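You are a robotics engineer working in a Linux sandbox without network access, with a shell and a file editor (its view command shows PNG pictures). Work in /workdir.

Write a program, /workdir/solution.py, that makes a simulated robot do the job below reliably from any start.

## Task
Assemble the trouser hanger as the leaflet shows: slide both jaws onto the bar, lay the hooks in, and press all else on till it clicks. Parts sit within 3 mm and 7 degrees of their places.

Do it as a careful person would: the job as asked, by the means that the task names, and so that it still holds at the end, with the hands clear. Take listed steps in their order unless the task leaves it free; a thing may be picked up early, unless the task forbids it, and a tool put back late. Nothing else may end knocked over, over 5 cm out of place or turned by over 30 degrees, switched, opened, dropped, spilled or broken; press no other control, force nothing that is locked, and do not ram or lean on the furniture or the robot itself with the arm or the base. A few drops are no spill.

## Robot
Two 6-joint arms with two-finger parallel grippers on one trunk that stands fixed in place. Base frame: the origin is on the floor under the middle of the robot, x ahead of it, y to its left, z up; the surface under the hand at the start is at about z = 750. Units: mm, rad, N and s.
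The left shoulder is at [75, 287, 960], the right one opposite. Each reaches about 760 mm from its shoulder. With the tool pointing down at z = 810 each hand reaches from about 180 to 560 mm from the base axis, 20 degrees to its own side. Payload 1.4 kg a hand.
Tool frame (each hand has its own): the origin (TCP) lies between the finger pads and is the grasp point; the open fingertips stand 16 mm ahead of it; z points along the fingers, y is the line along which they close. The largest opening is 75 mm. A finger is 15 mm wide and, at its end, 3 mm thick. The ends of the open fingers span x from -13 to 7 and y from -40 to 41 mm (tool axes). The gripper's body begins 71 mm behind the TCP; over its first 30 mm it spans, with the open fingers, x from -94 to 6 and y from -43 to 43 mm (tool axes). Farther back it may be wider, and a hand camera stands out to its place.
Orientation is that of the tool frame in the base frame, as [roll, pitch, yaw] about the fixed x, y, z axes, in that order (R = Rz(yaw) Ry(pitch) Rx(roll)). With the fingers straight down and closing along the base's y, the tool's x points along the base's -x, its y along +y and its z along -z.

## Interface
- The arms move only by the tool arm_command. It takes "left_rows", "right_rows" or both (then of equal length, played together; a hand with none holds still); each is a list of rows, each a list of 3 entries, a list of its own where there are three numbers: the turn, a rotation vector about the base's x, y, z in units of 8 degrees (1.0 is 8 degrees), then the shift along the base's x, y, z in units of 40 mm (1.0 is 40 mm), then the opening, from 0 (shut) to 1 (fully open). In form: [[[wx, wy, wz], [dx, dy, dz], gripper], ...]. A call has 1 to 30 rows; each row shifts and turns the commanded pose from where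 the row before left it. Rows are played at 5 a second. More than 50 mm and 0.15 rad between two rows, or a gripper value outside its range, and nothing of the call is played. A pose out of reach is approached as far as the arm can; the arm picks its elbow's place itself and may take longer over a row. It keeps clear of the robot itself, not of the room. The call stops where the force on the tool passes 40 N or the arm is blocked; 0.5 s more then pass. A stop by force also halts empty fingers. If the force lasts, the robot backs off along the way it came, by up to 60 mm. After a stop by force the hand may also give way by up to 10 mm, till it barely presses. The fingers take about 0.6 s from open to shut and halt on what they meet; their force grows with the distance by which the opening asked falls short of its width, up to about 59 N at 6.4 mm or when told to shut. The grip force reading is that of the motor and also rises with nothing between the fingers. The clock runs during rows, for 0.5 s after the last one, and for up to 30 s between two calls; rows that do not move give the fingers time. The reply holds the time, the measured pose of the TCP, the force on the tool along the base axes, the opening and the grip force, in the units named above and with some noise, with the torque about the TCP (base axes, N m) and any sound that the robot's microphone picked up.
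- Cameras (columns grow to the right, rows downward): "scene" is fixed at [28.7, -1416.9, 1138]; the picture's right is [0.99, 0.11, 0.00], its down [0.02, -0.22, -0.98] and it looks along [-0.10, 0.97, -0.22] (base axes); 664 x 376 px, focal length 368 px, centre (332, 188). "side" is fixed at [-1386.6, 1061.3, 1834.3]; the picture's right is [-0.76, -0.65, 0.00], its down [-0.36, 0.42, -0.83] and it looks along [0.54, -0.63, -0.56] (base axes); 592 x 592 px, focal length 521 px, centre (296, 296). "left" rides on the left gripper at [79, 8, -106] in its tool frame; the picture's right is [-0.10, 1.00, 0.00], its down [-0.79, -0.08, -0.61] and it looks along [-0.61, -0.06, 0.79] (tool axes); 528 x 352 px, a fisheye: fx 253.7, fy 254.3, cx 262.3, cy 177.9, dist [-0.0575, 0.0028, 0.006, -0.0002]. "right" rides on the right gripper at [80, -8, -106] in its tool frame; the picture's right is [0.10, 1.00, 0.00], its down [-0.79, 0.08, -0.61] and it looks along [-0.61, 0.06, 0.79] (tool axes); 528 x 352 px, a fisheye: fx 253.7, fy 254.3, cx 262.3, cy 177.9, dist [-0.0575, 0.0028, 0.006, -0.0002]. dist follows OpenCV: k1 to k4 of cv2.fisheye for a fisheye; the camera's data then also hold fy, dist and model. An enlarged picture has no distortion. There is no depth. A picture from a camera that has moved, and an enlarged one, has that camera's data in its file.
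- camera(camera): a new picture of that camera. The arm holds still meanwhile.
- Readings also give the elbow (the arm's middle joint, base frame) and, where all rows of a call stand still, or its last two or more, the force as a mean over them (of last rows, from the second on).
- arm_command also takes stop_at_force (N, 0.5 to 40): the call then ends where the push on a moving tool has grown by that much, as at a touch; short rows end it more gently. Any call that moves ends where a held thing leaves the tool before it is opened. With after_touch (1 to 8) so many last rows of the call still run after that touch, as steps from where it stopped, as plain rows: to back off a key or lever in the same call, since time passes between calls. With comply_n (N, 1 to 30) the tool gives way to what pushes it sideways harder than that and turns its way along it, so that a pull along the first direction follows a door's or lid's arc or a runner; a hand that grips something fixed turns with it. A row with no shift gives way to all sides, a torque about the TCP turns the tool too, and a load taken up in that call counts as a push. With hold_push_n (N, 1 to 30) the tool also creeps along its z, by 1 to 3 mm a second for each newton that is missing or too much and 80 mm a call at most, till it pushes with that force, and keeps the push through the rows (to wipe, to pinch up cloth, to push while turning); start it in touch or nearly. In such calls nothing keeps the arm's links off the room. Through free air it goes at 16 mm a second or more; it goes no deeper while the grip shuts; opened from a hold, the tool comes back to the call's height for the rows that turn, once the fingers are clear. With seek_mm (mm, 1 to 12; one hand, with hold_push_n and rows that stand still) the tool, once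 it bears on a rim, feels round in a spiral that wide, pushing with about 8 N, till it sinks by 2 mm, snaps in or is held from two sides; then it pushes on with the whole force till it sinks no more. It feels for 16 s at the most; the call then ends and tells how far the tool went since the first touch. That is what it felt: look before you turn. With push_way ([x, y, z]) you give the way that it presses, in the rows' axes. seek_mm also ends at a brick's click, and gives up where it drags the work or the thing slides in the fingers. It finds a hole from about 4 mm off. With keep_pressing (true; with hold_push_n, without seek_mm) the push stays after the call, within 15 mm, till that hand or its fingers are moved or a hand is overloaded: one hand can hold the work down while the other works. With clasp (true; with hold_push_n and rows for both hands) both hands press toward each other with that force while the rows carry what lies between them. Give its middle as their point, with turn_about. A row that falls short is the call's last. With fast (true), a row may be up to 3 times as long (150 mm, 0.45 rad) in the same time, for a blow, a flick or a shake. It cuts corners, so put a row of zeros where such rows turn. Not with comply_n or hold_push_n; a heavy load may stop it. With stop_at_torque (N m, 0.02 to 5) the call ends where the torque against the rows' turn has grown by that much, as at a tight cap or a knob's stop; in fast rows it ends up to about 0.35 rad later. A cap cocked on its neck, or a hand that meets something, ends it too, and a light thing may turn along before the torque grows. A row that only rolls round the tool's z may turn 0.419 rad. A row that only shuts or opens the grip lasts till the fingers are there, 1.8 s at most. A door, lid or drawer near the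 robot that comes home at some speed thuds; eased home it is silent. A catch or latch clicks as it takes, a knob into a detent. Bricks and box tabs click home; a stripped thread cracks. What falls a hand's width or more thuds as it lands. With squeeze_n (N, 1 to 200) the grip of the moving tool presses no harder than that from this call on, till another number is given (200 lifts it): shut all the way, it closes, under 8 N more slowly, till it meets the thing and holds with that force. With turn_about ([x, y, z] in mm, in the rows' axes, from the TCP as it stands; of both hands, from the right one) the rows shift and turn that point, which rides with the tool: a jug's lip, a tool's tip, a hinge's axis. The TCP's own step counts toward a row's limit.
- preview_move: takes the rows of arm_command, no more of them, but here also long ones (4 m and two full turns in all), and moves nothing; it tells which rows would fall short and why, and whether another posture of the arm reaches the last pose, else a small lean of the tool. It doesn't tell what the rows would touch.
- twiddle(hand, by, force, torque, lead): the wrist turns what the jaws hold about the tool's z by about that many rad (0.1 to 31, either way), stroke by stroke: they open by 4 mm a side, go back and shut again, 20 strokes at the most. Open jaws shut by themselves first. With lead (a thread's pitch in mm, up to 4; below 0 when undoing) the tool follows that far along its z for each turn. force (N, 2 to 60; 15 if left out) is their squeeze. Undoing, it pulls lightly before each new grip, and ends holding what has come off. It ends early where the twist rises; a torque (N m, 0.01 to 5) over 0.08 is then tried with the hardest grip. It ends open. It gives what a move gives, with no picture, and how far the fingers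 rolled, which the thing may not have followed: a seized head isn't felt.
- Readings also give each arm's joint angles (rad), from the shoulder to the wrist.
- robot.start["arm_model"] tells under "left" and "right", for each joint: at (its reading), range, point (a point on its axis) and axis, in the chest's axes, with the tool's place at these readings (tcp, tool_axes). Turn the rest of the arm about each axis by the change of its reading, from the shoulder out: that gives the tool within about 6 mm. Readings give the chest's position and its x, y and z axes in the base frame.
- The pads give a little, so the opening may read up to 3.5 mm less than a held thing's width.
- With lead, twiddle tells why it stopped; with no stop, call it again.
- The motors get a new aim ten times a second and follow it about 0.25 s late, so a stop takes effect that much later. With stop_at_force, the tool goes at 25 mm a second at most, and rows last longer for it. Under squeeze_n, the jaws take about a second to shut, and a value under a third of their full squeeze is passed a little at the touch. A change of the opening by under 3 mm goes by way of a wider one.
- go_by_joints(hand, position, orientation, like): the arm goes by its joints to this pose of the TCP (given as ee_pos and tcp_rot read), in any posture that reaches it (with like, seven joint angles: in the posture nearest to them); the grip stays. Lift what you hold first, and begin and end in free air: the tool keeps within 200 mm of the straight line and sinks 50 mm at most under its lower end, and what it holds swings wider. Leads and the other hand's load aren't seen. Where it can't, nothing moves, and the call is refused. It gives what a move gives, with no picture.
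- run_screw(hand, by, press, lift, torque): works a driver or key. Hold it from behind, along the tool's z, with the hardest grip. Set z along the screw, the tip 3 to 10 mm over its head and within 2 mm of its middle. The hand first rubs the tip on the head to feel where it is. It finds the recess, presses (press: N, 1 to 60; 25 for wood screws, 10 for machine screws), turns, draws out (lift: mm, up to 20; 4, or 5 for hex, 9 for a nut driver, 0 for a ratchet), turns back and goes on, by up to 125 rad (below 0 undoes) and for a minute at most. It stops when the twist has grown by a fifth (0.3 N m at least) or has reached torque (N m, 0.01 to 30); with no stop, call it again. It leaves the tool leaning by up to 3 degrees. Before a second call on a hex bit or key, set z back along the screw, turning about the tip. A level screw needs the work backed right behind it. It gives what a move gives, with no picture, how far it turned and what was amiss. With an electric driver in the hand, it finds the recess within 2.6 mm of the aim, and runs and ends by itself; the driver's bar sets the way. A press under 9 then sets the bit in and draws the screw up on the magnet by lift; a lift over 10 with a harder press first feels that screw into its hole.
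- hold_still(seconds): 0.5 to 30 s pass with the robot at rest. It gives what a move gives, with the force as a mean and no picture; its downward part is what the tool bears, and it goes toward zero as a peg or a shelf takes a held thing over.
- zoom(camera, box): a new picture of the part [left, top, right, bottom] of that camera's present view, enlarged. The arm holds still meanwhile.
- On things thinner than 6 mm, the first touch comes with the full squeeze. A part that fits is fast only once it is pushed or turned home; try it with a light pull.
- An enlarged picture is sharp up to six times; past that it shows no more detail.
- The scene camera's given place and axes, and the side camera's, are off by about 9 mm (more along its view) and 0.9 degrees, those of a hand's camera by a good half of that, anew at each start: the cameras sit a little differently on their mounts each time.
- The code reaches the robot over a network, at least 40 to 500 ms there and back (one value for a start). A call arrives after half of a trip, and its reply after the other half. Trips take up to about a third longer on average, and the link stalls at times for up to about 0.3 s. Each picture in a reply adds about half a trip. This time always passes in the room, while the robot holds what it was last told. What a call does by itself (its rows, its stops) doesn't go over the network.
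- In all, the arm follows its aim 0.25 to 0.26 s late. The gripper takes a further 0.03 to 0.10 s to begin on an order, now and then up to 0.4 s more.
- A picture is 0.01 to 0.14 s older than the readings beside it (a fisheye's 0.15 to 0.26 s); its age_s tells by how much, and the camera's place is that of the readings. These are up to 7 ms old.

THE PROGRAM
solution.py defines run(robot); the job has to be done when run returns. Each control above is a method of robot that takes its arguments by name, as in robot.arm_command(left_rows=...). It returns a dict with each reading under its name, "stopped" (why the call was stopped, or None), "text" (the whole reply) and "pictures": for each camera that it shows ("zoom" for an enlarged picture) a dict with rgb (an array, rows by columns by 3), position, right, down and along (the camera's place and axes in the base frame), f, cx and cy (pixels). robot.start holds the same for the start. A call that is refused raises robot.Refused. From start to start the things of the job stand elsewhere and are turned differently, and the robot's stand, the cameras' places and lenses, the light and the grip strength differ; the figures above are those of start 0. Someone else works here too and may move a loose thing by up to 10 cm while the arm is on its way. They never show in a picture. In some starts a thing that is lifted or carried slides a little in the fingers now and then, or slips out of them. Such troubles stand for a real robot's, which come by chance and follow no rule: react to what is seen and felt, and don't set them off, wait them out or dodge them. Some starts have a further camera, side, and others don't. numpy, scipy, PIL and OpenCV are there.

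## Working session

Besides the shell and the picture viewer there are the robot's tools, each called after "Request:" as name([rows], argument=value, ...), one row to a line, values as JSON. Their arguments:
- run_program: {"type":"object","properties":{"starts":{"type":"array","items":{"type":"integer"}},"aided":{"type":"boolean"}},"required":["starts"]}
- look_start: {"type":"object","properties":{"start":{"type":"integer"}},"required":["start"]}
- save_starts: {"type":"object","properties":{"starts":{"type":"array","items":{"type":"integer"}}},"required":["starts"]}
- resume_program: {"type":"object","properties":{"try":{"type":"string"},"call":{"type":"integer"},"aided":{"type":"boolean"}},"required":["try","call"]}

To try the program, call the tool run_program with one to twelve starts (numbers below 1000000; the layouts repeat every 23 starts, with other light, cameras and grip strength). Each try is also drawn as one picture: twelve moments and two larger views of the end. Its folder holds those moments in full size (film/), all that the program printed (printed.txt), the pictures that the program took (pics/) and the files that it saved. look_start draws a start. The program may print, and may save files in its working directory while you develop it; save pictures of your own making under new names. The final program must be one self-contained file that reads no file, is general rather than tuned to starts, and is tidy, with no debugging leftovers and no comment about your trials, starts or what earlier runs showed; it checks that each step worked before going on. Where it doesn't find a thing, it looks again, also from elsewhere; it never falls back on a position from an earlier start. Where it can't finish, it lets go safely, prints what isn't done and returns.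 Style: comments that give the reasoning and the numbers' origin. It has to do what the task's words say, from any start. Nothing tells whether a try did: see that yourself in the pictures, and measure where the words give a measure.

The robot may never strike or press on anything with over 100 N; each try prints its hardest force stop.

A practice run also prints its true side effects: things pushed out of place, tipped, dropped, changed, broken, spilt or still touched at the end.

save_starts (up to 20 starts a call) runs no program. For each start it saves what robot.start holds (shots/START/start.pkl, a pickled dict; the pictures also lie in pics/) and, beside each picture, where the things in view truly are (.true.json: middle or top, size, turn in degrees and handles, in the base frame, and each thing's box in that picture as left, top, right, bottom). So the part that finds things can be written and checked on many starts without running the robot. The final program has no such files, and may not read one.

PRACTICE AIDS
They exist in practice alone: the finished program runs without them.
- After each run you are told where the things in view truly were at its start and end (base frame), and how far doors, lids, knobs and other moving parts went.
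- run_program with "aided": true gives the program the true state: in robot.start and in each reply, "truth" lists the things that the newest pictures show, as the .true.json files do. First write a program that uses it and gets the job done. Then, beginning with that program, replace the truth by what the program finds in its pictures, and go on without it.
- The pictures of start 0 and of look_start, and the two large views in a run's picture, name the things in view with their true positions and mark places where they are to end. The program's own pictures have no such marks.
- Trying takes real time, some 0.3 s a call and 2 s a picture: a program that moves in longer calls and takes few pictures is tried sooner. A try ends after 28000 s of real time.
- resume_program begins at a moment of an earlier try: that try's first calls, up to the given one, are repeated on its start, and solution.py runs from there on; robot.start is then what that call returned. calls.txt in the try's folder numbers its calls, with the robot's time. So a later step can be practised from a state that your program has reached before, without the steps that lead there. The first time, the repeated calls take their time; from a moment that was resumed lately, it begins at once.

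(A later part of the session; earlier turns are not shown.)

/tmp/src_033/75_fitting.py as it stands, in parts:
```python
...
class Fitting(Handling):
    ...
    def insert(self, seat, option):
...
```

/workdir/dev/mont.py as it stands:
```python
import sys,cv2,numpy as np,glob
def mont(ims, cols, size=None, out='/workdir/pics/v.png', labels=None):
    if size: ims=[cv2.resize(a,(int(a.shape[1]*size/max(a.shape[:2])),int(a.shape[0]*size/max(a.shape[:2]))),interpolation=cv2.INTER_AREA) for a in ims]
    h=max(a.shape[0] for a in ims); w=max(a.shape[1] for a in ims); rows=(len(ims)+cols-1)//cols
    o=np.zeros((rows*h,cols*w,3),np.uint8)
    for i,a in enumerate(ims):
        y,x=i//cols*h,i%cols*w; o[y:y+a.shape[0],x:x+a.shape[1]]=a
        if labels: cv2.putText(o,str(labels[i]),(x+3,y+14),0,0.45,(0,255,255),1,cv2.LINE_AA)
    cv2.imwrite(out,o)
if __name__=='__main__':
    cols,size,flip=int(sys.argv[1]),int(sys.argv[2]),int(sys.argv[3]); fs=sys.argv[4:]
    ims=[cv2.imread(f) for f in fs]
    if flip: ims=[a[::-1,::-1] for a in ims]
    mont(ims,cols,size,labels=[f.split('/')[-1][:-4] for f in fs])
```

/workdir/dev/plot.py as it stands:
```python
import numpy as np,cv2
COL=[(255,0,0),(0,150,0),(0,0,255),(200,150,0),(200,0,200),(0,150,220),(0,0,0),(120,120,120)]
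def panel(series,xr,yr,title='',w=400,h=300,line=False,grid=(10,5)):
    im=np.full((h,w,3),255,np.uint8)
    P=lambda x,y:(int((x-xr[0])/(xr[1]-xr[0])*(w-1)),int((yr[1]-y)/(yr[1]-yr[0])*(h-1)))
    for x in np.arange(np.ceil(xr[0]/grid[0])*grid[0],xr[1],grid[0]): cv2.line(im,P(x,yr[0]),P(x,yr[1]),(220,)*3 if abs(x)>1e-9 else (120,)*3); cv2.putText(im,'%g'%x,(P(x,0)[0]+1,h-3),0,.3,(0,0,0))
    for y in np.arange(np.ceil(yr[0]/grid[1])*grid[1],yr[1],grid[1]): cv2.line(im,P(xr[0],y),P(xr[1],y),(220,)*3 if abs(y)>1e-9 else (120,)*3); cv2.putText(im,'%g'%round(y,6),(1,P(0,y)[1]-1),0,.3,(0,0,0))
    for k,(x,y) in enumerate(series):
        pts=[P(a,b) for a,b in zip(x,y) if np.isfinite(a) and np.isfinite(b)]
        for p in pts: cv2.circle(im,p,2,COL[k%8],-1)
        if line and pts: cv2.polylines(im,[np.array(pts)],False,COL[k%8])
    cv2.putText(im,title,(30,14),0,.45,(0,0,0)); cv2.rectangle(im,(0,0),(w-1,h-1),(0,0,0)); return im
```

```bash
cd /workdir; cat src/50_bench.py; cat dev/build.py
```

```text
# --------------------------------------------------------------------------------------
# What is known of the bench
# --------------------------------------------------------------------------------------

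class Part(Body):
    def __init__(self, kind, T, propped=False):
        super().__init__(kind.shape, T)
        self.kind = kind
        self.seat = None  # its place in the hanger, once it is there
        self.stay = object()  # stands for its present stay at one spot; renewed whenever it may have moved
        self.sighting = None
        self.propped = propped  # it leans on another part

    def __str__(self):
        return self.kind.name

    def touched(self):
        self.stay, self.sighting = object(), None


def in_the_way(parts, convex_outlines, gap):
    """The parts that, seen from above, come nearer than `gap` to one of the outlines."""
    hulls = [ConvexHull(outline[:, :2]).equations for outline in convex_outlines]
    return [part for part in parts if any(
        (apply(part.T, part.shape.points[::4])[:, :2] @ h[:, :2].T + h[:, 2]).max(axis=1).min() < gap for h in hulls)]


def overlap(a, b):
    return np.linalg.norm(a.centre - b.centre) < a.shape.radius + b.shape.radius and any(
        in_the_way([one], outlines(other.shape, other.T), -1.5) for one, other in ((a, b), (b, a)))


def levelled(T, eye, middle):
    """Pose T, slid along the line of sight till it lies on the bench: a picture tells distance least well."""
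    centre = apply(T, middle)
    x, y, _ = eye + (centre - eye) * (TABLE + middle[2] - eye[2]) / (centre[2] - eye[2])
    return flat(x, y, yaw_of(T)) @ shift(*-middle[:2])


Sighting = collections.namedtuple("Sighting", "arm q shape stay relative share", defaults=[0.9])


def calibrate(arms, sightings):
    """Finds the arms' errors such that each part lies on the bench, and at one spot for all who saw it."""
    size = len(Arm.SPREAD)
    marks, records = {}, []
    for s in sightings:
        long = s.shape.radius > 100  # both ends of the frame count, as it also shows its direction well
        for k, point in enumerate([(0, 0, 8)] + [(x, 0, 6) for x in (-140, 140)] if long else [s.shape.middle]):
            records.append((s, point, marks.setdefault((s.stay, k), len(marks))))
    spots = np.full((len(marks), 2), np.nan)
    for softness in (12, 4, 3):
        H = np.diag(np.r_[np.tile(1 / Arm.SPREAD ** 2, len(arms)), np.full(spots.size, 1e-6)])
        gradient = np.r_[np.concatenate([-arm.errors / Arm.SPREAD ** 2 for arm in arms]), np.zeros(spots.size)]
        for _, group in itertools.groupby(records, lambda record: id(record[0].q)):
            group = list(group)
            arm, q = group[0][0][:2]
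            camera, leverage = arm.camera(q), arm.leverage(q)
            tool, points, axes = arm.kin.chain(arm.true_joints(q))
            for s, point, mark in group:
                seen = apply(camera @ s.relative, point)
                if np.isnan(spots[mark, 0]):
                    spots[mark] = seen[:2]
                joints = np.cross(axes, seen - points).T
                J = np.hstack([joints, joints * leverage, np.eye(3), -skew(seen - arm.kin.shoulder), tool[:3, :3],
                               -skew(seen - apply(tool, TIP)) @ tool[:3, :3], -np.eye(3)[:, :2]])
                # Distance follows from the apparent size, whose edges are good to about 0.1 mm.
                ray, distance = unit(seen - camera[:3, 3]), np.linalg.norm(seen - camera[:3, 3])
                noise_along = distance * (0.004 + 0.12 / s.shape.radius)
                W = np.linalg.inv((0.5 + 0.002 * distance) ** 2 * np.eye(3) + noise_along ** 2 * np.outer(ray, ray))
                miss = np.r_[spots[mark], TABLE + point[2]] - seen
                W /= 1 + miss @ W @ miss / softness ** 2 if arm.errors.any() else 1
                index = np.r_[arms.index(arm) * size + np.arange(size), len(arms) * size + 2 * mark + np.arange(2)]
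                H[np.ix_(index, index)] += J.T @ W @ J
                gradient[index] += J.T @ W @ miss
        change = np.linalg.solve(H, gradient)
        for k, arm in enumerate(arms):
            arm.errors = arm.errors + change[k * size:(k + 1) * size]
        spots += change[len(arms) * size:].reshape(-1, 2)


def find_fingertips(arm):
    """Where the camera sits, from where it sees the fingertips: (share of edges found, its pose in the tool)."""
    view = arm.zoom(arm.tip, 52)
    view.T = arm.stated_mount
    tips = Body(fingertips_shape(arm.width), np.eye(4))
    roots = Body(Shape("black", finger_pieces(arm.width - 3, [(3, -20, 8, 8)] + FINGER[2:]), spacing=20), np.eye(4))
    roots.ride_on(tips)
    results = []
    for farther in range(-28, 29, 4):  # about five times the 6 mm by which the stated place is off along the view
        tips.T = pose(p=farther * unit(TIP - view.eye))
        for reach in (22, 4):
            tips.T = best_of(search(view, tips, [roots], reach))[1]
        share = fit(view, tips, [roots], [9, 9, 9, 0.3, 0.3, 0.5], TIP, (2, 2, 1.2, 0.7, 0.5, 0.4)).share
        results.append((share, inv(tips.T) @ view.T))
    return best_of(results)


class Bench:
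    """The parts that were found, and a map of where bare mat has been seen."""

    CELL, CORNER, CELLS = 2.0, np.array([0.0, -750.0]), (500, 750)

    def __init__(self, arms):
        self.arms, self.parts, self.sightings, self.last_seen = arms, [], [], {}
        self.mat = np.zeros(self.CELLS, np.uint8)

    def cells(self, points):
        index = np.clip((points[:, :2] - self.CORNER) // self.CELL, 0, np.array(self.CELLS) - 1).astype(int)
        return index[:, 0], index[:, 1]

    def paint(self, layer, points, value, margin):
        hull = cv2.convexHull(np.stack(self.cells(points)[::-1], axis=1).astype(np.int32))
        cv2.fillConvexPoly(layer, hull, value)
        cv2.polylines(layer, [hull], True, value, max(1, round(2 * margin / self.CELL)))

    def loose(self, kind):
        return [part for part in self.parts if part.kind is kind and part.carrier is None]

    def riders(self, base):
        return [rider for part in self.parts if part.carrier is base for rider in (part, *self.riders(part))]

    def missing(self):
        return [kind for kind in KINDS if sum(part.kind.upright is kind for part in self.parts) < kind.count]

    def note_mat(self, view, hand):
        """Glare, parts and fingers can only hide the mat, so one picture that shows it is enough."""
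        shown = cv2.erode(((likeness(view.image, "mat") > 0.5) & ~view.silhouette([hand], 3)).astype(np.uint8), None)
        index = np.argwhere(self.mat == 0)
        points = np.c_[(index + 0.5) * self.CELL + self.CORNER, np.full(len(index), TABLE)]
        steep = np.linalg.norm(points - view.eye, axis=1) < 1.8 * (view.eye[2] - TABLE)
        index, pixels = index[steep], view.project(points[steep])
        inside = view.inside(pixels)
        self.mat[tuple(index[inside].T)] = shown[tuple(pixels[inside].astype(int).T[::-1])]

    def note(self, arm, part, relative, share):
        """Takes in a sighting of a part that lies on the bench; it also serves to calibrate the arm."""
        part.sighting = Sighting(arm, arm.q, part.shape, part.stay, relative, share)
        self.sightings.append(part.sighting)
        calibrate(self.arms, self.sightings)
        for known in self.parts:
            if known.sighting is not None:
                camera = known.sighting.arm.camera(known.sighting.q)
                known.T = levelled(camera @ known.sighting.relative, camera[:3, 3], known.shape.middle)

    def scan(self, arm, again=False):
        """Examines the patches in the hand's view; those of known parts only if asked to look `again`."""
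        wide = arm.picture()
        if not again:
            self.forget_absent(wide, arm.body())
        known = [arm.body()] + ([] if again else self.parts)
        patches = [(colour, wide.project(patch)) for colour, patch in blobs(wide, known)]
        below = wide.project(wide.eye - UP)
        # The nearest come first: what they tell of the arm's errors helps with the others.
        for colour, pixels in sorted(patches, key=lambda p: np.linalg.norm(p[1].mean(axis=0) - below)):
            wide.T = arm.camera(arm.q)
            patch = wide.on_plane(pixels, TABLE + 8)
            centre, radius = enclosing_ball(patch)
            area = cv2.contourArea(patch[:, :2].astype(np.float32))
            part_sized = 80 < area < 9000 and radius < (190 if area > 2500 else 70)
            if not part_sized or np.linalg.norm(centre - wide.eye) > min(1.8 * (wide.eye[2] - TABLE), 430):
                continue
            if not (again or self.missing() or np.linalg.norm((centre - arm.tip)[:2]) < radius + 50):
                continue
            view = arm.zoom(centre, radius + 15)
            fallen = [] if again else [kind for kind in FALLEN if kind.upright in self.missing()]
            found = recognise(view, colour, patch, KINDS + fallen, [arm.body()])
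            if found:
                share, kind, T = found
                part = self.identify(Part(kind, levelled(T, view.eye, kind.shape.middle)), arm, again)
                if part is not None:
                    self.note(arm, part, inv(view.T) @ T, share)
        wide.T = arm.camera(arm.q)
        if not again:
            self.note_mat(wide, arm.body())
        return wide

    def comb(self, arm, kind, place):
        """Searches round a place by edges alone, for a part that forms no patch of its own because it touches
        something or stands in front of it."""
        postures, others = [kind] + [k for k in FALLEN if k.upright is kind], [arm.body()] + self.parts
        on_mat = cv2.dilate(self.mat, np.ones((15, 15), np.uint8))
        view = arm.zoom(place, 125)
        view.image[view.silhouette(others, 3)] = np.median(view.image[likeness(view.image, "mat") > 0.5], axis=0)
        guesses, found = [], []
        for posture, x, y in itertools.product(postures, range(-80, 81, 40), range(-80, 81, 40)):
            shape = posture.shape
            start = Body(shape, flat(place[0] + x, place[1] + y, 0) @ shift(*-shape.middle[:2]))
            score, T = best_of(search(view, start, [], 24, range(0, posture.period, 15), None, 6 / shape.radius ** 0.6))
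            guesses.append((score * on_mat[self.cells(apply(T, [shape.middle]))][0], apply(T, shape.middle)))
        spots = [place]
        for _, spot in sorted(guesses, key=lambda guess: -guess[0]):
            if len(spots) < 5 and all(np.linalg.norm(spot - other) > 12 for other in spots):
                spots.append(spot)
        for spot in spots:
            view = arm.zoom(spot, kind.shape.radius + 20)
            for posture in postures:
                found += [(share, Part(posture, levelled(body.T, view.eye, body.shape.middle)))
                          for share, body in find(view, posture, spot, 14, others) if body.T[2, 3] < TABLE + 8]
                start = Body(posture.shape, shift(z=5) @ flat(*spot[:2], 0) @ shift(*-posture.shape.middle[:2]))
                share, body = find_propped(view, [start], others, 14, range(0, posture.period, 15))
                if in_the_way(self.parts, outlines(body.shape, body.T), 1):
                    found.append((share - 0.12, Part(posture, body.T, propped=True)))  # a freer fit finds more edges
        twins = [part for part in self.parts if part.kind.upright is kind]
        found = [(share, part) for share, part in found
                 if share > 0.72 and all(np.linalg.norm(part.centre - twin.centre) > 15 for twin in twins)]
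        note('comb', [(round(s, 2), str(p), p.propped, p.centre.round()) for s, p in sorted(found, key=lambda f: -f[0])[:4]])
        if found:
            self.add(best_of(found)[1])

    def lose(self, part):
        self.parts.remove(part)
        self.last_seen[part.kind.upright] = part.centre

    def forget_absent(self, view, hand):
        """Drops the loose parts in whose places the picture shows bare mat."""
        mat = likeness(view.image, "mat")
        for part in [p for p in self.parts if p.carrier is None and p.kind is not FRAME]:
            if np.linalg.norm(part.centre - view.eye) < 350 and share_in_sight(view, part, [hand]) > 0.9 \
                    and (mat[view.silhouette([part], 1)] > 0.5).mean() > (0.97 if part.kind.upright is SPRING else 0.8):
                self.lose(part)

    def identify(self, new, arm, surveying):
        """The known part that the new one is, give or take the arms' errors, or else the new one itself."""
        distance = {part: np.linalg.norm(part.centre - new.centre) for part in self.loose(new.kind)}
        for part in sorted(distance, key=distance.get):
            in_this_picture = part.sighting is not None and part.sighting.q is arm.q
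            turn = wrap(np.degrees(yaw_of(part.T) - yaw_of(new.T)), new.kind.period)
            if distance[part] < (10 if in_this_picture else 45) and abs(turn) < 10:
                return part
        if not surveying:
            if any(part.carrier is not arm and part.shape.radius > new.shape.radius and overlap(part, new)
                   for part in self.parts):
                return None
            if new.kind.upright not in self.missing():  # one too many: the nearest must have been moved here
                moved = min(distance, key=distance.get, default=None)
                if moved is None or distance[moved] > 130:
                    return None
                moved.touched()
                return moved
        return self.add(new)

    def add(self, part):
        self.parts.append(part)
        if part.kind.upright not in self.missing():
            self.last_seen.pop(part.kind.upright, None)
        return part

    def weed(self):
        """A part that is half hidden may be taken for another.  Keeps what was seen most often and best."""
        support = collections.Counter()
        for sighting in self.sightings:
            support[sighting.stay] += sighting.share ** 4 * sighting.shape.radius ** 0.5
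        candidates, self.parts = sorted(self.parts, key=lambda part: -support[part.stay]), []
        for part in candidates:
            if part.kind in self.missing() and not any(overlap(part, other) for other in self.parts):
                self.parts.append(part)
        self.sightings = [s for s in self.sightings if any(s.stay is part.stay for part in self.parts)]
import sys,glob
src='\n\n'.join(open(f).read() for f in sorted(glob.glob('/workdir/src/*.py')))
if len(sys.argv)==1:
    import re; src=re.sub(r'\n *note\(.*','',src)
cfg=dict(a.split('=') for a in sys.argv[1:] if '=' in a)
if cfg: src+=f'\nCFG={cfg!r}\n'
for extra in [a for a in sys.argv[1:] if '=' not in a]: src+='\n\n'+open(f'/workdir/dev/{extra}.py').read()
open('/workdir/solution.py','w').write(src); compile(src,'solution.py','exec'); print(len(src.splitlines()),'lines')
```

View /workdir/runs/033_start122/film.png

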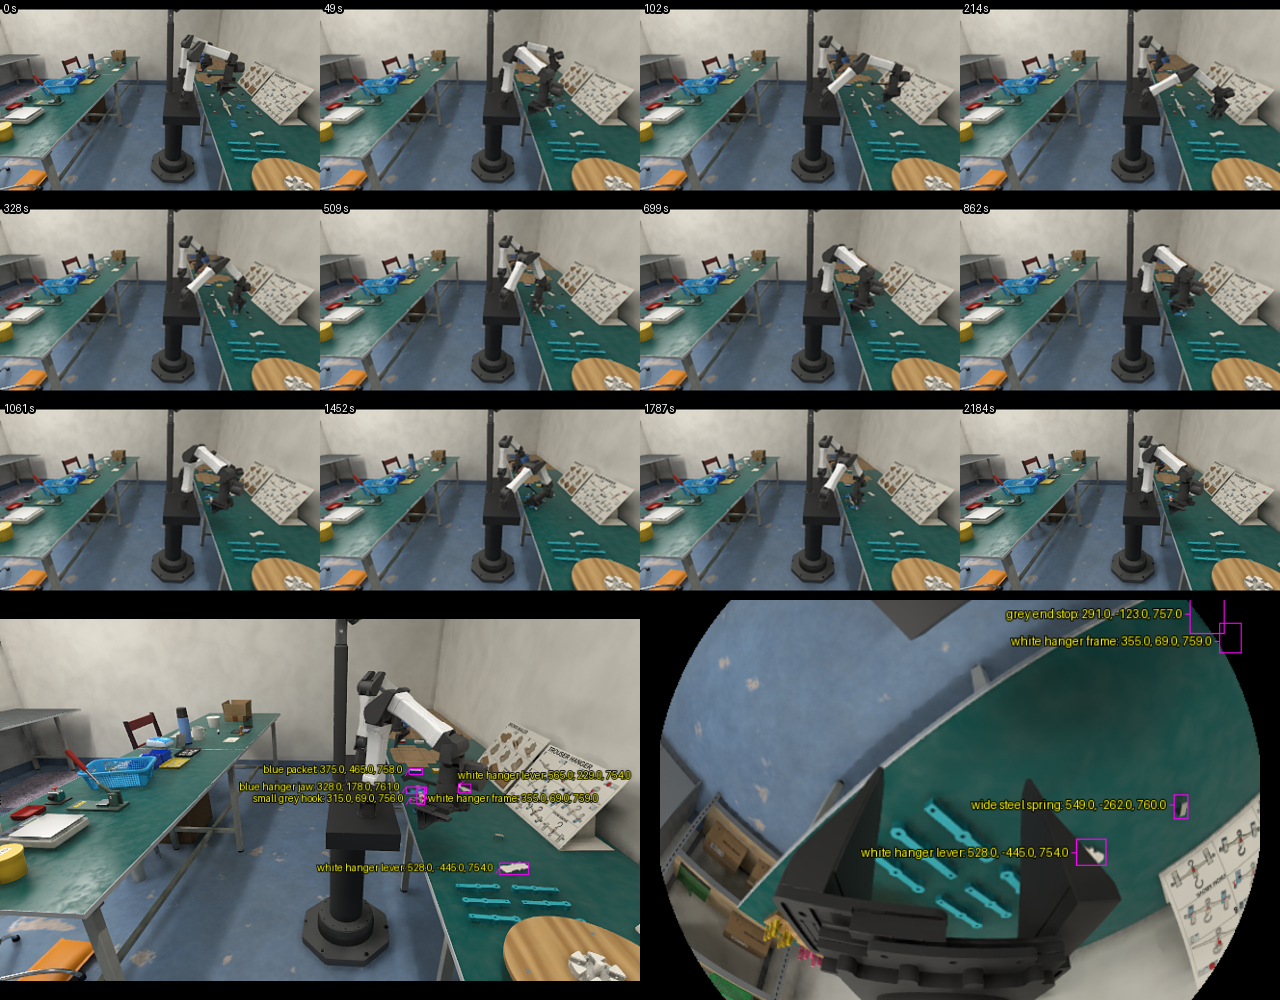

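```bash
cd /workdir; sed -n 1,5p runs/033_start122/calls.txt; awk '{print $3}' runs/033_start122/calls.txt | sort | uniq -c; ls runs/033_start122/pics | head -8; ls runs/033_start122/pics | tail -4; cat dev/ov.py; cat dev/dbg.py; cat dev/lg; cat dev/L.py
```

```text
1 4.2 s arm_command
2 5.1 s go_by_joints
3 9.8 s arm_command
4 10.7 s go_by_joints
5 10.8 s zoom
   1760 s
000_left.json
000_left.png
000_right.json
000_right.png
000_scene.json
000_scene.png
000_side.json
000_side.png
994_zoom.json
994_zoom.png
996_zoom.json
996_zoom.png
exec(open('/workdir/dev/L.py').read())
ims=[];lab=[]
for a in sys.argv[3:]:
    if 'start' in a: D=rundata(a)
    else: ims.append(overlay(D,int(a))); lab.append(a)
mont(ims,int(sys.argv[1]),int(sys.argv[2]),labels=lab)
# ---- development harness: logging, checkpoints (never part of the final program)
import pickle,time,os,sys,traceback,json
np.set_printoptions(precision=2, suppress=True, linewidth=220)
CFG=globals().get('CFG',{})
class Spy:
    def __init__(s,robot): s._r=robot; s.start=robot.start; s.n=0; s.t=robot.start['time_s']; s.truth=robot.start.get('truth'); s.Refused=robot.Refused; s.calls=[]; s.pics=0
    def __getattr__(s,name):
        def f(**k):
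            if len(s.calls)>int(CFG.get('max',1700)): raise RuntimeError('cap')
            r=getattr(s._r,name)(**k); s.n+=1; s.t=r.get('time_s',s.t)
            if name in('zoom','camera'): s.pics+=1; s.truth=r.get('truth')
            s.calls.append((s.n,name,sys._getframe(2).f_code.co_name,k,{a:b for a,b in r.items() if a not in('pictures','text')}))
            extra=[a for a in r if a not in s.start and a!='truth' and 'joints allow' not in a and 'it has an f' not in a and 'mean force' not in a]
            extra=[a for a in extra if not a.startswith('stop') and a!='taken']
            if extra or r['stopped']: note('REPLY',{a:r[a] for a in extra},r['stopped'] or '')
            return r
        return f
SPY=None; FITS=[]
_LOG=open('log.txt','w') if 'OFFLINE' not in globals() else sys.stdout
def note(*a): print(f'[{SPY.n} p{SPY.pics} {SPY.t:.0f}s]',*[np.round(x,2) if isinstance(x,float) else x for x in a],flush=True,file=_LOG)
_NAMES={id(k.shape):k.name for k in KINDS+FALLEN}
_TN={'frame':'white hanger frame','large hook':'large grey hook','small hook':'small grey hook','jaw':'blue hanger jaw','neck cover':'white neck cover','button':'red size button','pad':'black grip pad','lever':'white hanger lever','spring':'wide steel spring','end stop':'grey end stop'}
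_fit=fit
def fit(view,body,others,slack,pivot=None,*aa,**k):
    T0=body.T.copy(); r=_fit(view,body,others,slack,pivot,*aa,**k); who=sys._getframe(1).f_code.co_name
    if who not in('find','find_propped','<listcomp>') and id(body.shape) in _NAMES:
        d=inv(T0)@body.T; pv=body.shape.middle if pivot is None else np.asarray(pivot,float)
        FITS.append(dict(pic=SPY.pics,call=SPY.n,who=who,name=_NAMES[id(body.shape)],view=view.T.copy(),T0=T0,T=body.T.copy(),share=r.share,others=[(_NAMES.get(id(o.shape)) or float(2*np.abs(o.shape.pieces[0][:,1]).min()),o.T.copy()) for o in others if o is not body]))
        if who=='fit_hanger' and (r.count==0 or not aa or sys._getframe(2).f_code.co_name!='sight_hanger' or 'count' in sys._getframe(2).f_locals): pass
        elif r.share<0.7 or np.linalg.norm(apply(d,pv)-pv)>1.5 or np.linalg.norm(rotvec(d[:3,:3]))>0.035: note('   fit',who,_NAMES[id(body.shape)],f'{r.share:.2f}/{r.count}',apply(d,pv)-pv,np.degrees(rotvec(d[:3,:3])).round(1))
    return r
_ff=find_fingertips
def find_fingertips(arm):
    global fit
    keep,fit=fit,_fit
    try: r=_ff(arm)
    finally: fit=keep
    note('fingers',arm.side,float(r[0]),(r[1]@inv(arm.stated_mount))[:3,3]); return r
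def _show(a):
    if isinstance(a,Option): return f'<{a.grip.arm.side} hold{tuple(np.round(a.grip.hold[:5],0).tolist())} lean {a.grip.lean} cost {a.cost:.1f} at {a.T[:2,3].round()} {np.degrees(yaw_of(a.T)):.0f}>'
    if isinstance(a,Arm): return a.side
    if isinstance(a,Kind): return a.name
    return str(a)
def _trace(cls,name):
    f=getattr(cls,name)
    def g(self,*a,**k): note('>>',name,*map(_show,a)); return f(self,*a,**k)
    setattr(cls,name,g)
for _n in('pick','insert','slide_on','set_aside','move_frame','draw_in','find_hanger','look_for','press_on','adjust_jaw','reexamine','press_popped','turn_up','set_down','inspect'):
    if hasattr(Job,_n): _trace(Job,_n)
class _P(pickle.Pickler):
    def persistent_id(s,o):
        if isinstance(o,Spy): return 'robot'
        if o is SPY.Refused and o is not None: return 'Refused'
        if isinstance(o,Kind): return 'k'+o.name
        if isinstance(o,Shape) and id(o) in _NAMES: return 's'+_NAMES[id(o)]
        if isinstance(o,type) and globals().get(o.__name__) is o: return 'c'+o.__name__
class _U(pickle.Unpickler):
    def persistent_load(s,i):
        if i=='robot': return SPY
        if i=='Refused': return SPY.Refused
        if i[0]=='c': return globals()[i[1:]]
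        k=next(k for k in KINDS+FALLEN if k.name==i[1:]); return k if i[0]=='k' else k.shape
def checkpoint(job):
    import gzip
    with gzip.open(f'ck_{SPY.t:.1f}.pkl','wb',1) as f: _P(f).dump((SPY.n,job))
    note('CHECKPOINT call',SPY.n,'cpu',round(time.process_time()))
def load_checkpoint(f):
    import gzip
    n,job=_U(gzip.open(f,'rb')).load()
    for old,new in zip(job.seats,[s for st in leaflet_steps() for s in st]):
        old.__dict__.update({k:v for k,v in new.__dict__.items() if k not in('part','on','has_clicked','doubtful') or k not in old.__dict__})
    return n,job
_advance=Job.advance
def _adv(self,seat): checkpoint(self); note('==== advance',str(seat)); return _advance(self,seat)
Job.advance=_adv
def show_parts(job):
    for p in job.bench.parts: note('   part',str(p),p.centre,round(np.degrees(yaw_of(p.T))))
def run(robot):
    global SPY
    import glob
    SPY=Spy(robot); t0=time.time()
    try:
        if SPY.t>0:
            fs=glob.glob(f'/workdir/runs/{CFG["resume"]}/ck_*.pkl'); fs=sorted(fs,key=lambda f:abs(float(f.split('ck_')[1][:-4])-SPY.t))[:4]
            f=min(fs,key=lambda f:sum(np.linalg.norm(a.kin.forward(a.q)[:3,3]-robot.start[a.side+'_ee_pos']) for a in load_checkpoint(f)[1].arms)+abs(float(f.split('ck_')[1][:-4])-SPY.t)); print('resume',f,SPY.t)
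            SPY.n,job=load_checkpoint(f)
        else:
            job=Job(SPY); job.survey(); show_parts(job); note('missing',[k.name for k in job.bench.missing()])
        main(job)
    except Exception: print(traceback.format_exc()[-900:])
    finally:
        pickle.dump(dict(fits=FITS,calls=SPY.calls,start={k:v for k,v in robot.start.items()}),open('data.pkl','wb')); print('real',round(time.time()-t0),'cpu',round(time.process_time()))
def main(job): job.assemble(); checkpoint(job); job.withdraw(); print('OPEN:',[str(s) for s in job.open_seats()]); note('END',[str(s) for s in job.open_seats()])
def _sb(self,*a): Exception.__init__(self,*a); note('SETBACK',*a)
Setback.__init__=_sb
_lc=load_checkpoint
def load_checkpoint(f):
    n,job=_lc(f)
    if '/013_' in f: job.bench.weed()
    if not hasattr(job.bench,'last_seen'): job.bench.last_seen={}
    for a in job.arms:
        if not hasattr(a,'bias'): a.breakaway=Arm.BREAKAWAY; a.clicks=getattr(a,'clicks',0); a.pops=0; a.bias=np.zeros(6); a.aim_is_sure=True
    if not hasattr(job,'grip_in_use'): job.grip_in_use=None; job.hemmed_in=[]
    job.bench.last_seen={(next(x for x in KINDS if x.name==k) if isinstance(k,str) else k):v for k,v in job.bench.last_seen.items()}
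    if not hasattr(job,'spoilt'): job.spoilt=[]; job.refused=SPY.Refused
    if not hasattr(job,'searches'): job.searches=collections.Counter()
    for p in job.bench.parts: p.__dict__.setdefault('propped',False)
    if '/015_' in f:
        for p in job.bench.parts:
            if p.seat is not None and p.kind is not JAW: p.local=p.seat.local
    return n,job
if 'OFFLINE' in globals():
    _OldGrip=collections.namedtuple("Grip","arm hold lean tool"); _lc2=load_checkpoint
    def load_checkpoint(f):
        global Grip
        keep=Grip
        if int(f.split('runs/')[1][:3])<=22: Grip=_OldGrip
        try: return _lc2(f)
        finally: Grip=keep
#!/bin/bash
grep "^\[[0-9]* p" /workdir/runs/$1/log.txt | grep -v "CHECKPOINT\|==== \|set_aside\|   part " | sed 's/hold([^)]*) //; s/ [0-9]*s\]/]/; s/  */ /g; s/\[ /[/g' | cut -c1-130 | awk -F'[][ ]' -v a=${2:-0} -v b=${3:-99999} '$2>=a && $2<=b'
import sys,os,json,glob,pickle,time; sys.path.insert(0,'/workdir/dev')
from mont import mont
from plot import panel
for _f in sorted(glob.glob('/workdir/src/*.py')): exec(compile(open(_f).read(),_f,'exec'))
np.set_printoptions(precision=2, suppress=True, linewidth=200)
KIND={'white hanger frame':'frame','large grey hook':'large hook','small grey hook':'small hook','blue hanger jaw':'jaw','white neck cover':'cover','red size button':'button','black grip pad':'pad','white hanger lever':'lever','wide steel spring':'spring','grey end stop':'stop'}
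def draw(view,bodies,others=(),up=1,flip=True,crop=False):
    im=cv2.resize(view.rgb[:,:,::-1],None,fx=up,fy=up,interpolation=cv2.INTER_CUBIC); allp=[]
    for b in bodies:
        e=visible_edges(view,b,list(others)+list(bodies),3000)
        if not len(e.points): continue
        off,st,no=match_edges(view,e,b.shape.colour,0.4); ok=(st>0.15)&(np.abs(off)<3*no)
        P=view.project(e.points)*up; allp.append(P)
        for p,o in zip(P,ok): cv2.circle(im,(int((p[0]-.5)*16),int((p[1]-.5)*16)),14,(0,255,0) if o else (0,0,255),-1,cv2.LINE_AA,4)
    if crop and allp:
        P=np.vstack(allp); lo=np.maximum(P.min(0)-15,0).astype(int); hi=(P.max(0)+15).astype(int); im=im[lo[1]:hi[1],lo[0]:hi[0]]
    return np.ascontiguousarray(im[::-1,::-1]) if flip else im
def true_pose(t,shape):
    return flat(*t['centre'][:2],np.radians(t['yaw']))@shift(-shape.middle[0],-shape.middle[1])
def truth_of(s):
    T={}
    for f in glob.glob(f'/workdir/shots/{s}/pics/*.true.json'):
        for t in json.load(open(f))['things']:
            if t['name'] in KIND: T[(t['name'],tuple(t['centre']))]=t
    return list(T.values())
def loadpic(f):
    c=json.load(open(f[:-4]+'.json')); c['rgb']=cv2.imread(f)[:,:,::-1].copy(); return c
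class _R: pass
class Refused(Exception): pass
def replay(run):
    D=pickle.load(open(f'/workdir/runs/{run}/data.pkl','rb')); r=_R(); r.start=D['start']
    fs=[f for f in sorted(glob.glob(f'/workdir/runs/{run}/pics/*.png')) if not os.path.basename(f).startswith('000')]
    L=[l for l in D['log'] if l['what'] in('wide','fingers','blob')]; assert len(L)==len(fs),(len(L),len(fs))
    for l,f in zip(L,fs): l['file']=f
    return D,{s:Arm(r,s) for s in('left','right')}
GOOD=(0,1,2,3,4,5,6,8,10,11)
OFFLINE=1
_plain={k:globals()[k] for k in('fit','find_fingertips')}
exec(open('/workdir/dev/dbg.py').read()); globals().update(_plain)
def rundata(run):
    D=pickle.load(open(f'/workdir/runs/{run}/data.pkl','rb'))
    D['files']=[None]+sorted([f for f in glob.glob(f'/workdir/runs/{run}/pics/*.png') if not os.path.basename(f).startswith('000')],key=lambda f:int(os.path.basename(f).split('_')[0]))
    n=sum(c[1] in('zoom','camera') for c in D['calls']); D['files']=[None]+D['files'][len(D['files'])-n:]
    return D
def ck(run,k=-1):
    global SPY
    r=_R(); r.start={'time_s':0}; r.Refused=None; SPY=Spy(r)
    fs=sorted(glob.glob(f'/workdir/runs/{run}/ck_*.pkl'),key=lambda f:float(f.split('ck_')[1][:-4])); return load_checkpoint(fs[k])[1]
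BYNAME={k.name:k for k in KINDS+FALLEN}
def refit(D,f):
    v=View(loadpic(D['files'][f['pic']]),f['view']); O=[Body(BYNAME[n].shape if isinstance(n,str) else hand_shape(round(n)),T) for n,T in f['others']]
    return v,Body(BYNAME[f['name']].shape,f['T'].copy()),O
def overlay(D,pic):
    F=[f for f in D['fits'] if f['pic']==pic]
    if not F: return np.ascontiguousarray(cv2.imread(D['files'][pic])[::-1,::-1])
    F=list({(f['name'],f['who']):f for f in F}.values())
    im=cv2.imread(D['files'][pic])
    for f,col in zip(F,[(0,255,0),(0,255,255),(255,255,0),(255,0,255)]*3):
        v,b,O=refit(D,f); e=visible_edges(v,b,O,3000)
        if not len(e.points): continue
        off,st,no=match_edges(v,e,b.shape.colour,0.4); ok=(st>0.15)&(np.abs(off)<3*no)
        for p,o in zip(v.project(e.points),ok): cv2.circle(im,(int((p[0]-.5)*16),int((p[1]-.5)*16)),16,col if o else (0,0,255),-1,cv2.LINE_AA,4)
    return np.ascontiguousarray(im[::-1,::-1])
def pulses(run,base=None):
    D=rundata(run); j=ck(run,0); A={a.side:a for a in j.arms}; out=[]
    n0=int(open(f'/workdir/runs/{run}/log.txt').read().split('CHECKPOINT call ')[1].split()[0])
    if D['start']['time_s']==0:
        rr=_R(); rr.start=D['start']; n0=0; old=A; A={s:Arm(rr,s) for s in A}
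        for s in A: A[s].errors=old[s].errors
    for n,name,who,k,r in D['calls']:
        if name=='go_by_joints' and n>n0:
            a=A[k['hand']]; a.aim=pose(Rotation.from_euler('xyz',k['orientation']).as_matrix(),k['position']); a.read(r)
        if name!='arm_command' or n<=n0: continue
        side='left' if 'left_rows' in k else 'right'; a=A[side]; q0=a.q; prev=a.kin.inverse(a.aim); aims=[]
        for w,d,g in k[side+'_rows']:
            a.aim=pose(rot(np.radians(w)*8)@a.aim[:3,:3],a.aim[:3,3]+np.array(d)*40); aims.append(a.kin.inverse(a.aim))
        a.read(r); out.append(dict(n=n,who=who,side=side,q0=q0,prev=prev,aims=np.array(aims),q=a.q,w=a.width,tip=a.tip,lev=a.leverage(a.q),r=r))
        if r['stopped']: a.aim=a.kin.forward(a.q)
    return out
```

```bash
cd /workdir; cat dev/mont.py; cat > dev/raw.py <<'E'
import sys,glob,os,cv2,numpy as np
sys.path.insert(0,'/workdir/dev')
from mont import mont
cols,size,run,a,b=int(sys.argv[1]),int(sys.argv[2]),sys.argv[3],int(sys.argv[4]),int(sys.argv[5]); st=int(sys.argv[6]) if len(sys.argv)>6 else 1
fs=sorted(glob.glob(f'/workdir/runs/{run}/pics/*.png'),key=lambda f:int(os.path.basename(f).split('_')[0]))
fs=[f for f in fs if a<=int(os.path.basename(f).split('_')[0])<=b][::st]
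print(len(fs)); mont([np.ascontiguousarray(cv2.imread(f)[::-1,::-1]) for f in fs],cols,size,labels=[os.path.basename(f).split('_')[0] for f in fs])
E
ls runs/033_start122/pics/*.png | sed 's/.*\///' | sort -n | tr '\n' ' ' | sed 's/_zoom.png//g; s/.png//g'
```

```text
import sys,cv2,numpy as np,glob
def mont(ims, cols, size=None, out='/workdir/pics/v.png', labels=None):
    if size: ims=[cv2.resize(a,(int(a.shape[1]*size/max(a.shape[:2])),int(a.shape[0]*size/max(a.shape[:2]))),interpolation=cv2.INTER_AREA) for a in ims]
    h=max(a.shape[0] for a in ims); w=max(a.shape[1] for a in ims); rows=(len(ims)+cols-1)//cols
    o=np.zeros((rows*h,cols*w,3),np.uint8)
    for i,a in enumerate(ims):
        y,x=i//cols*h,i%cols*w; o[y:y+a.shape[0],x:x+a.shape[1]]=a
        if labels: cv2.putText(o,str(labels[i]),(x+3,y+14),0,0.45,(0,255,255),1,cv2.LINE_AA)
    cv2.imwrite(out,o)
if __name__=='__main__':
    cols,size,flip=int(sys.argv[1]),int(sys.argv[2]),int(sys.argv[3]); fs=sys.argv[4:]
    ims=[cv2.imread(f) for f in fs]
    if flip: ims=[a[::-1,::-1] for a in ims]
    mont(ims,cols,size,labels=[f.split('/')[-1][:-4] for f in fs])
000_left 000_right 000_scene 000_side 007 008_left 009 010 011 012 013 014 015 019_left 020 021 022 026_left 027 028 029 030 031 032 036_left 037 038 039 040 041 042 046_left 047 048 049 050 051 052 053 054 055 059_left 060 061 062 063 065 066 067 068 072_left 073 074 075 076 077 084 085_right 086 087 088 089 090 091 092 093 097_right 098 100 101 102 103 107_right 108 109 110 111 112 113 114 115 116 120_right 121 122 123 124 125 126 127 128 132_right 133 134 135 136 137 138 139 140 141 143 144 147_right 148 149 151 152 153 157_right 158 159 160 161 162 163 164 165 166 170_right 171 173 186_right 187 188 190 203_right 204 206 216 220_right 221 230 234_right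 235 237 249_right 250 254_right 255 257 278_right 279 281 288 293_right 305 308_right 309 310 312 322 325_right 334 337_right 338 340 349 353_right 355 357 361 365 369 373 378 381 386 391 397_left 398 400 409 413_left 414 415 425 432_right 433 435 447 450_right 451 453 457 461 465 469 474 481 486 489_right 490 492 502 505_right 506 507 509 512 516 520 526 531 537_left 538 540 550 553_left 554 556 560 564 568 572 580 585 590_right 591 593 602 606_right 614 621_left 622 623 624 626 632 635_left 636 638 646 648 651 653 659 662 667_right 668 670 677 680_right 681 683 691 693 695 697 700 703 709_left 710 712 730_left 731 734_left 735 738 747 750_left 758 761_left 762 764 770 774_left 775 776 778 781 783 787 791 795 801 806_right 807 809 821 824_right 837 840_right 841 843 849 853_right 854 855 857 861 865 868 872 876 886 889_right 890 893 904 907_right 919 924_left 925 927 937 940_left 941 949 952_left 953 954 956 964 967_left 968 969 970 972 976 981 987 992 994 996 1005 1008 1009 1011 1026_right 1027 1030 1041 1044_right 1045 1046 1048 1052 1054 1061 1065 1068 1071 1074 1077 1082 1084 1088 1092 1096 1099 1107 1111 1115 1118 1122 1126 1135 1140 1142 1146 1149 1159 1164 1166 1170 1174 1178 1195_right 1206_right 1207 1212_left 1213 1214 1215 1216 1217 1219 1228 1232_left 1233 1240 1245_right 1246 1247 1249 1270_right 1271 1272 1274 1294_right 1295 1296 1298 1318_right 1319 1320 1322 1343_right 1344 1345 1347 1362 1366_right 1376_right 1377 1378 1379 1382_right 1383 1385 1397 1401_right 1402 1422_right 1423 1424 1429 1431 1438 1440 1443 1448 1451 1454 1458 1460 1467 1474 1477 1480 1483_right 1484 1485 1487 1498 1502_right 1503 1504 1506 1508 1512 1516 1521 1525 1527 1534 1538 1543 1550 1555 1568 1571 1572 1575_right 1576 1578 1585 1589_right 1597_right 1598 1601_right 1602 1604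 1614 1618_right 1619 1620 1622 1625 1629 1637 1641 1646 1650 1655 1660_right 1661 1669_right 1670 1671 1676 1681 1684 1688 1691 1693 1697 1700 1703 1706_right 1707 1709 1721 1724_right 1725 1726 1728 1732 1736 1740 1744 1748 1758 1762 1766 1770 1774 1779 1786 1790 1795_right 1796 1804_right 1805 1806 1811 1814 1817 1822 1825 1828 
```

```bash
cd /workdir; python3 dev/raw.py 6 250 033_start122 1026 1207
```

```text
42
```

View /workdir/pics/v.png

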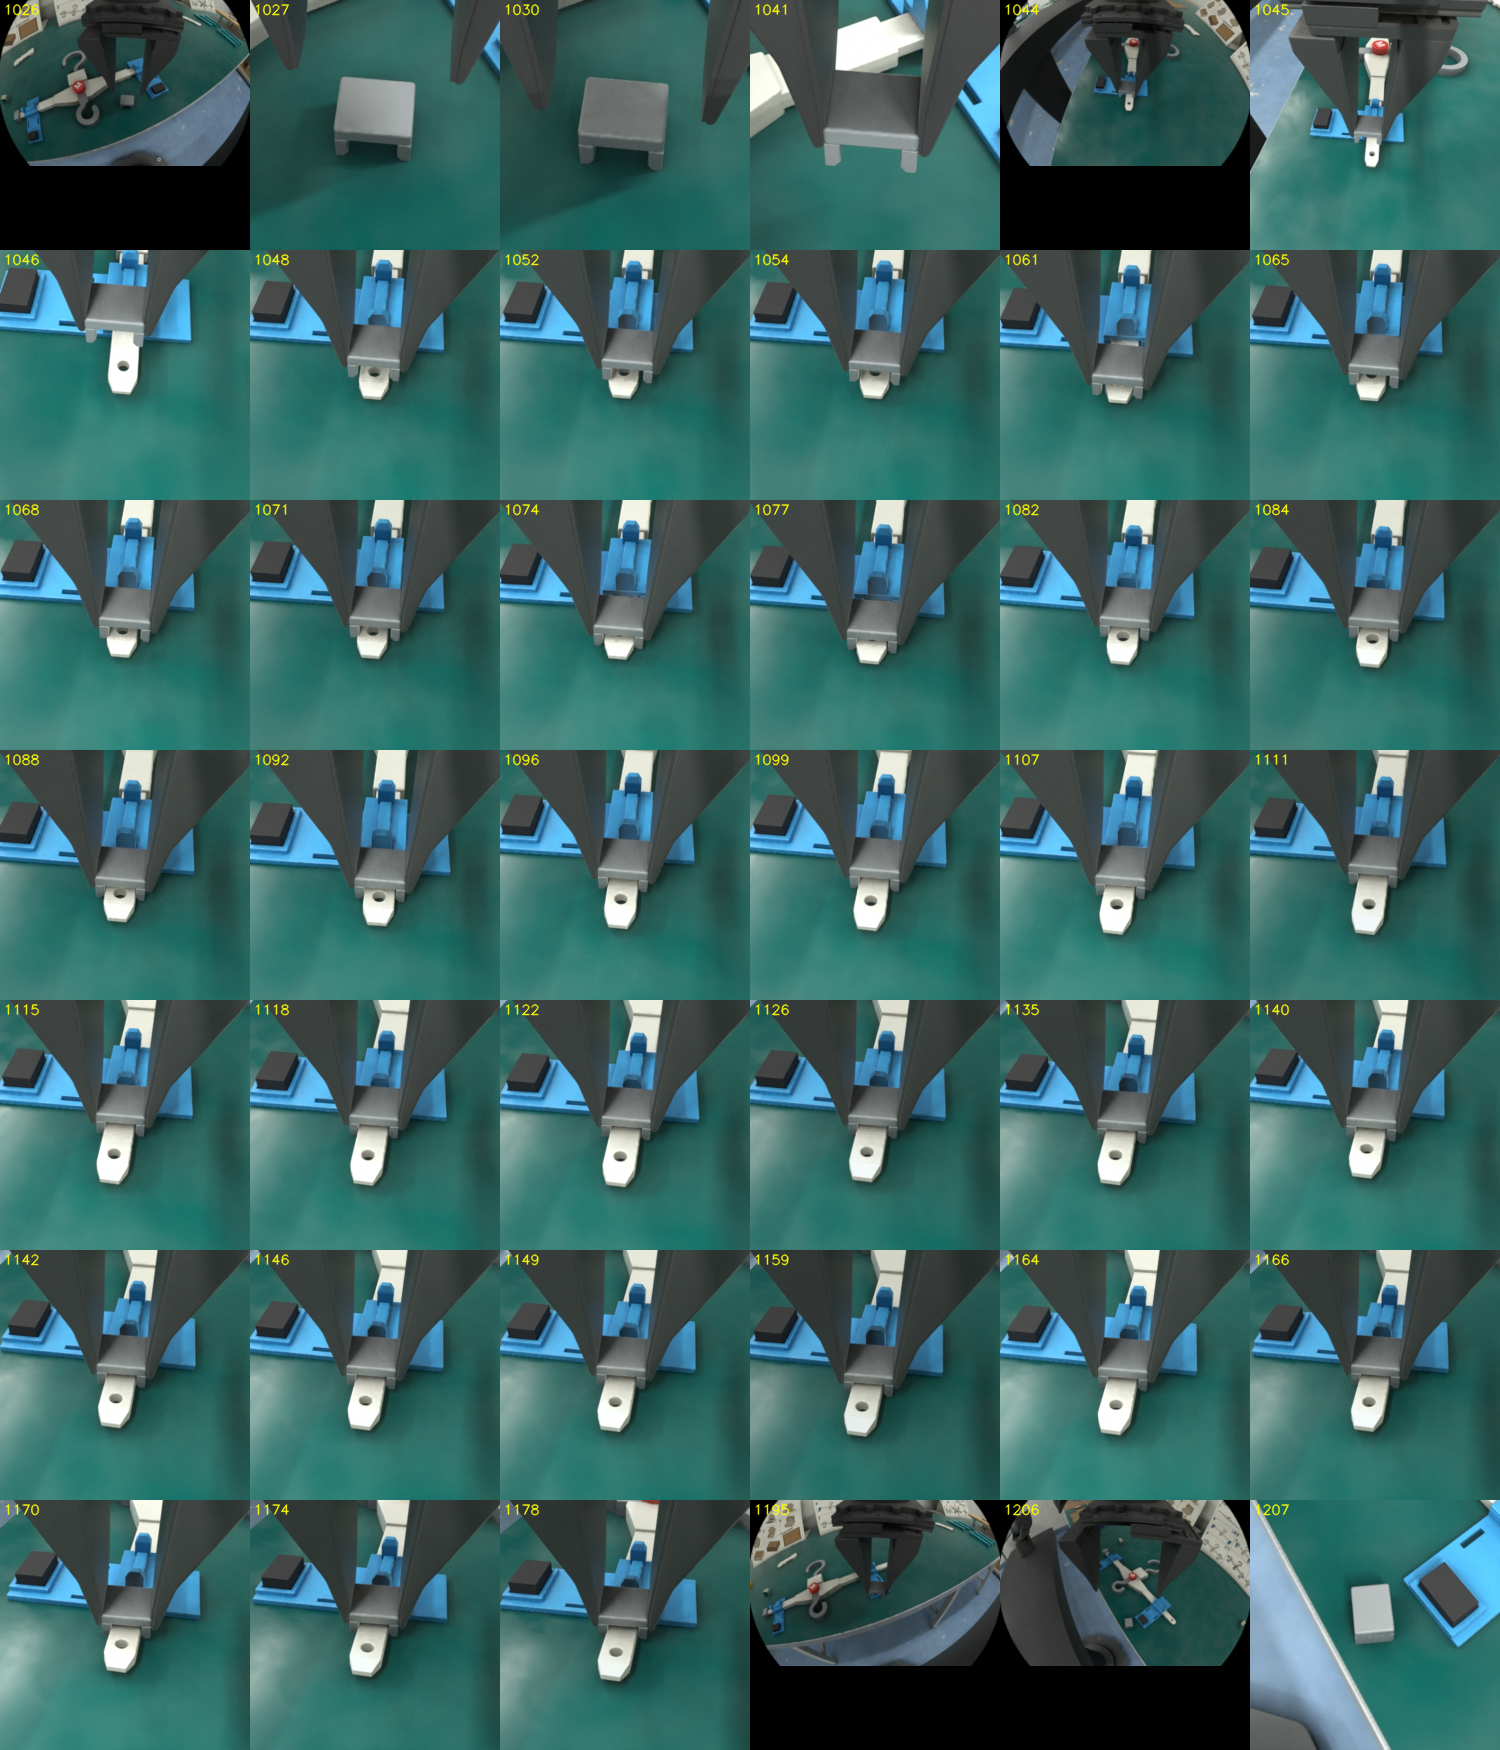

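```bash
cd /workdir; python3 dev/raw.py 8 190 033_start122 1212 1512
```

```text
71
```

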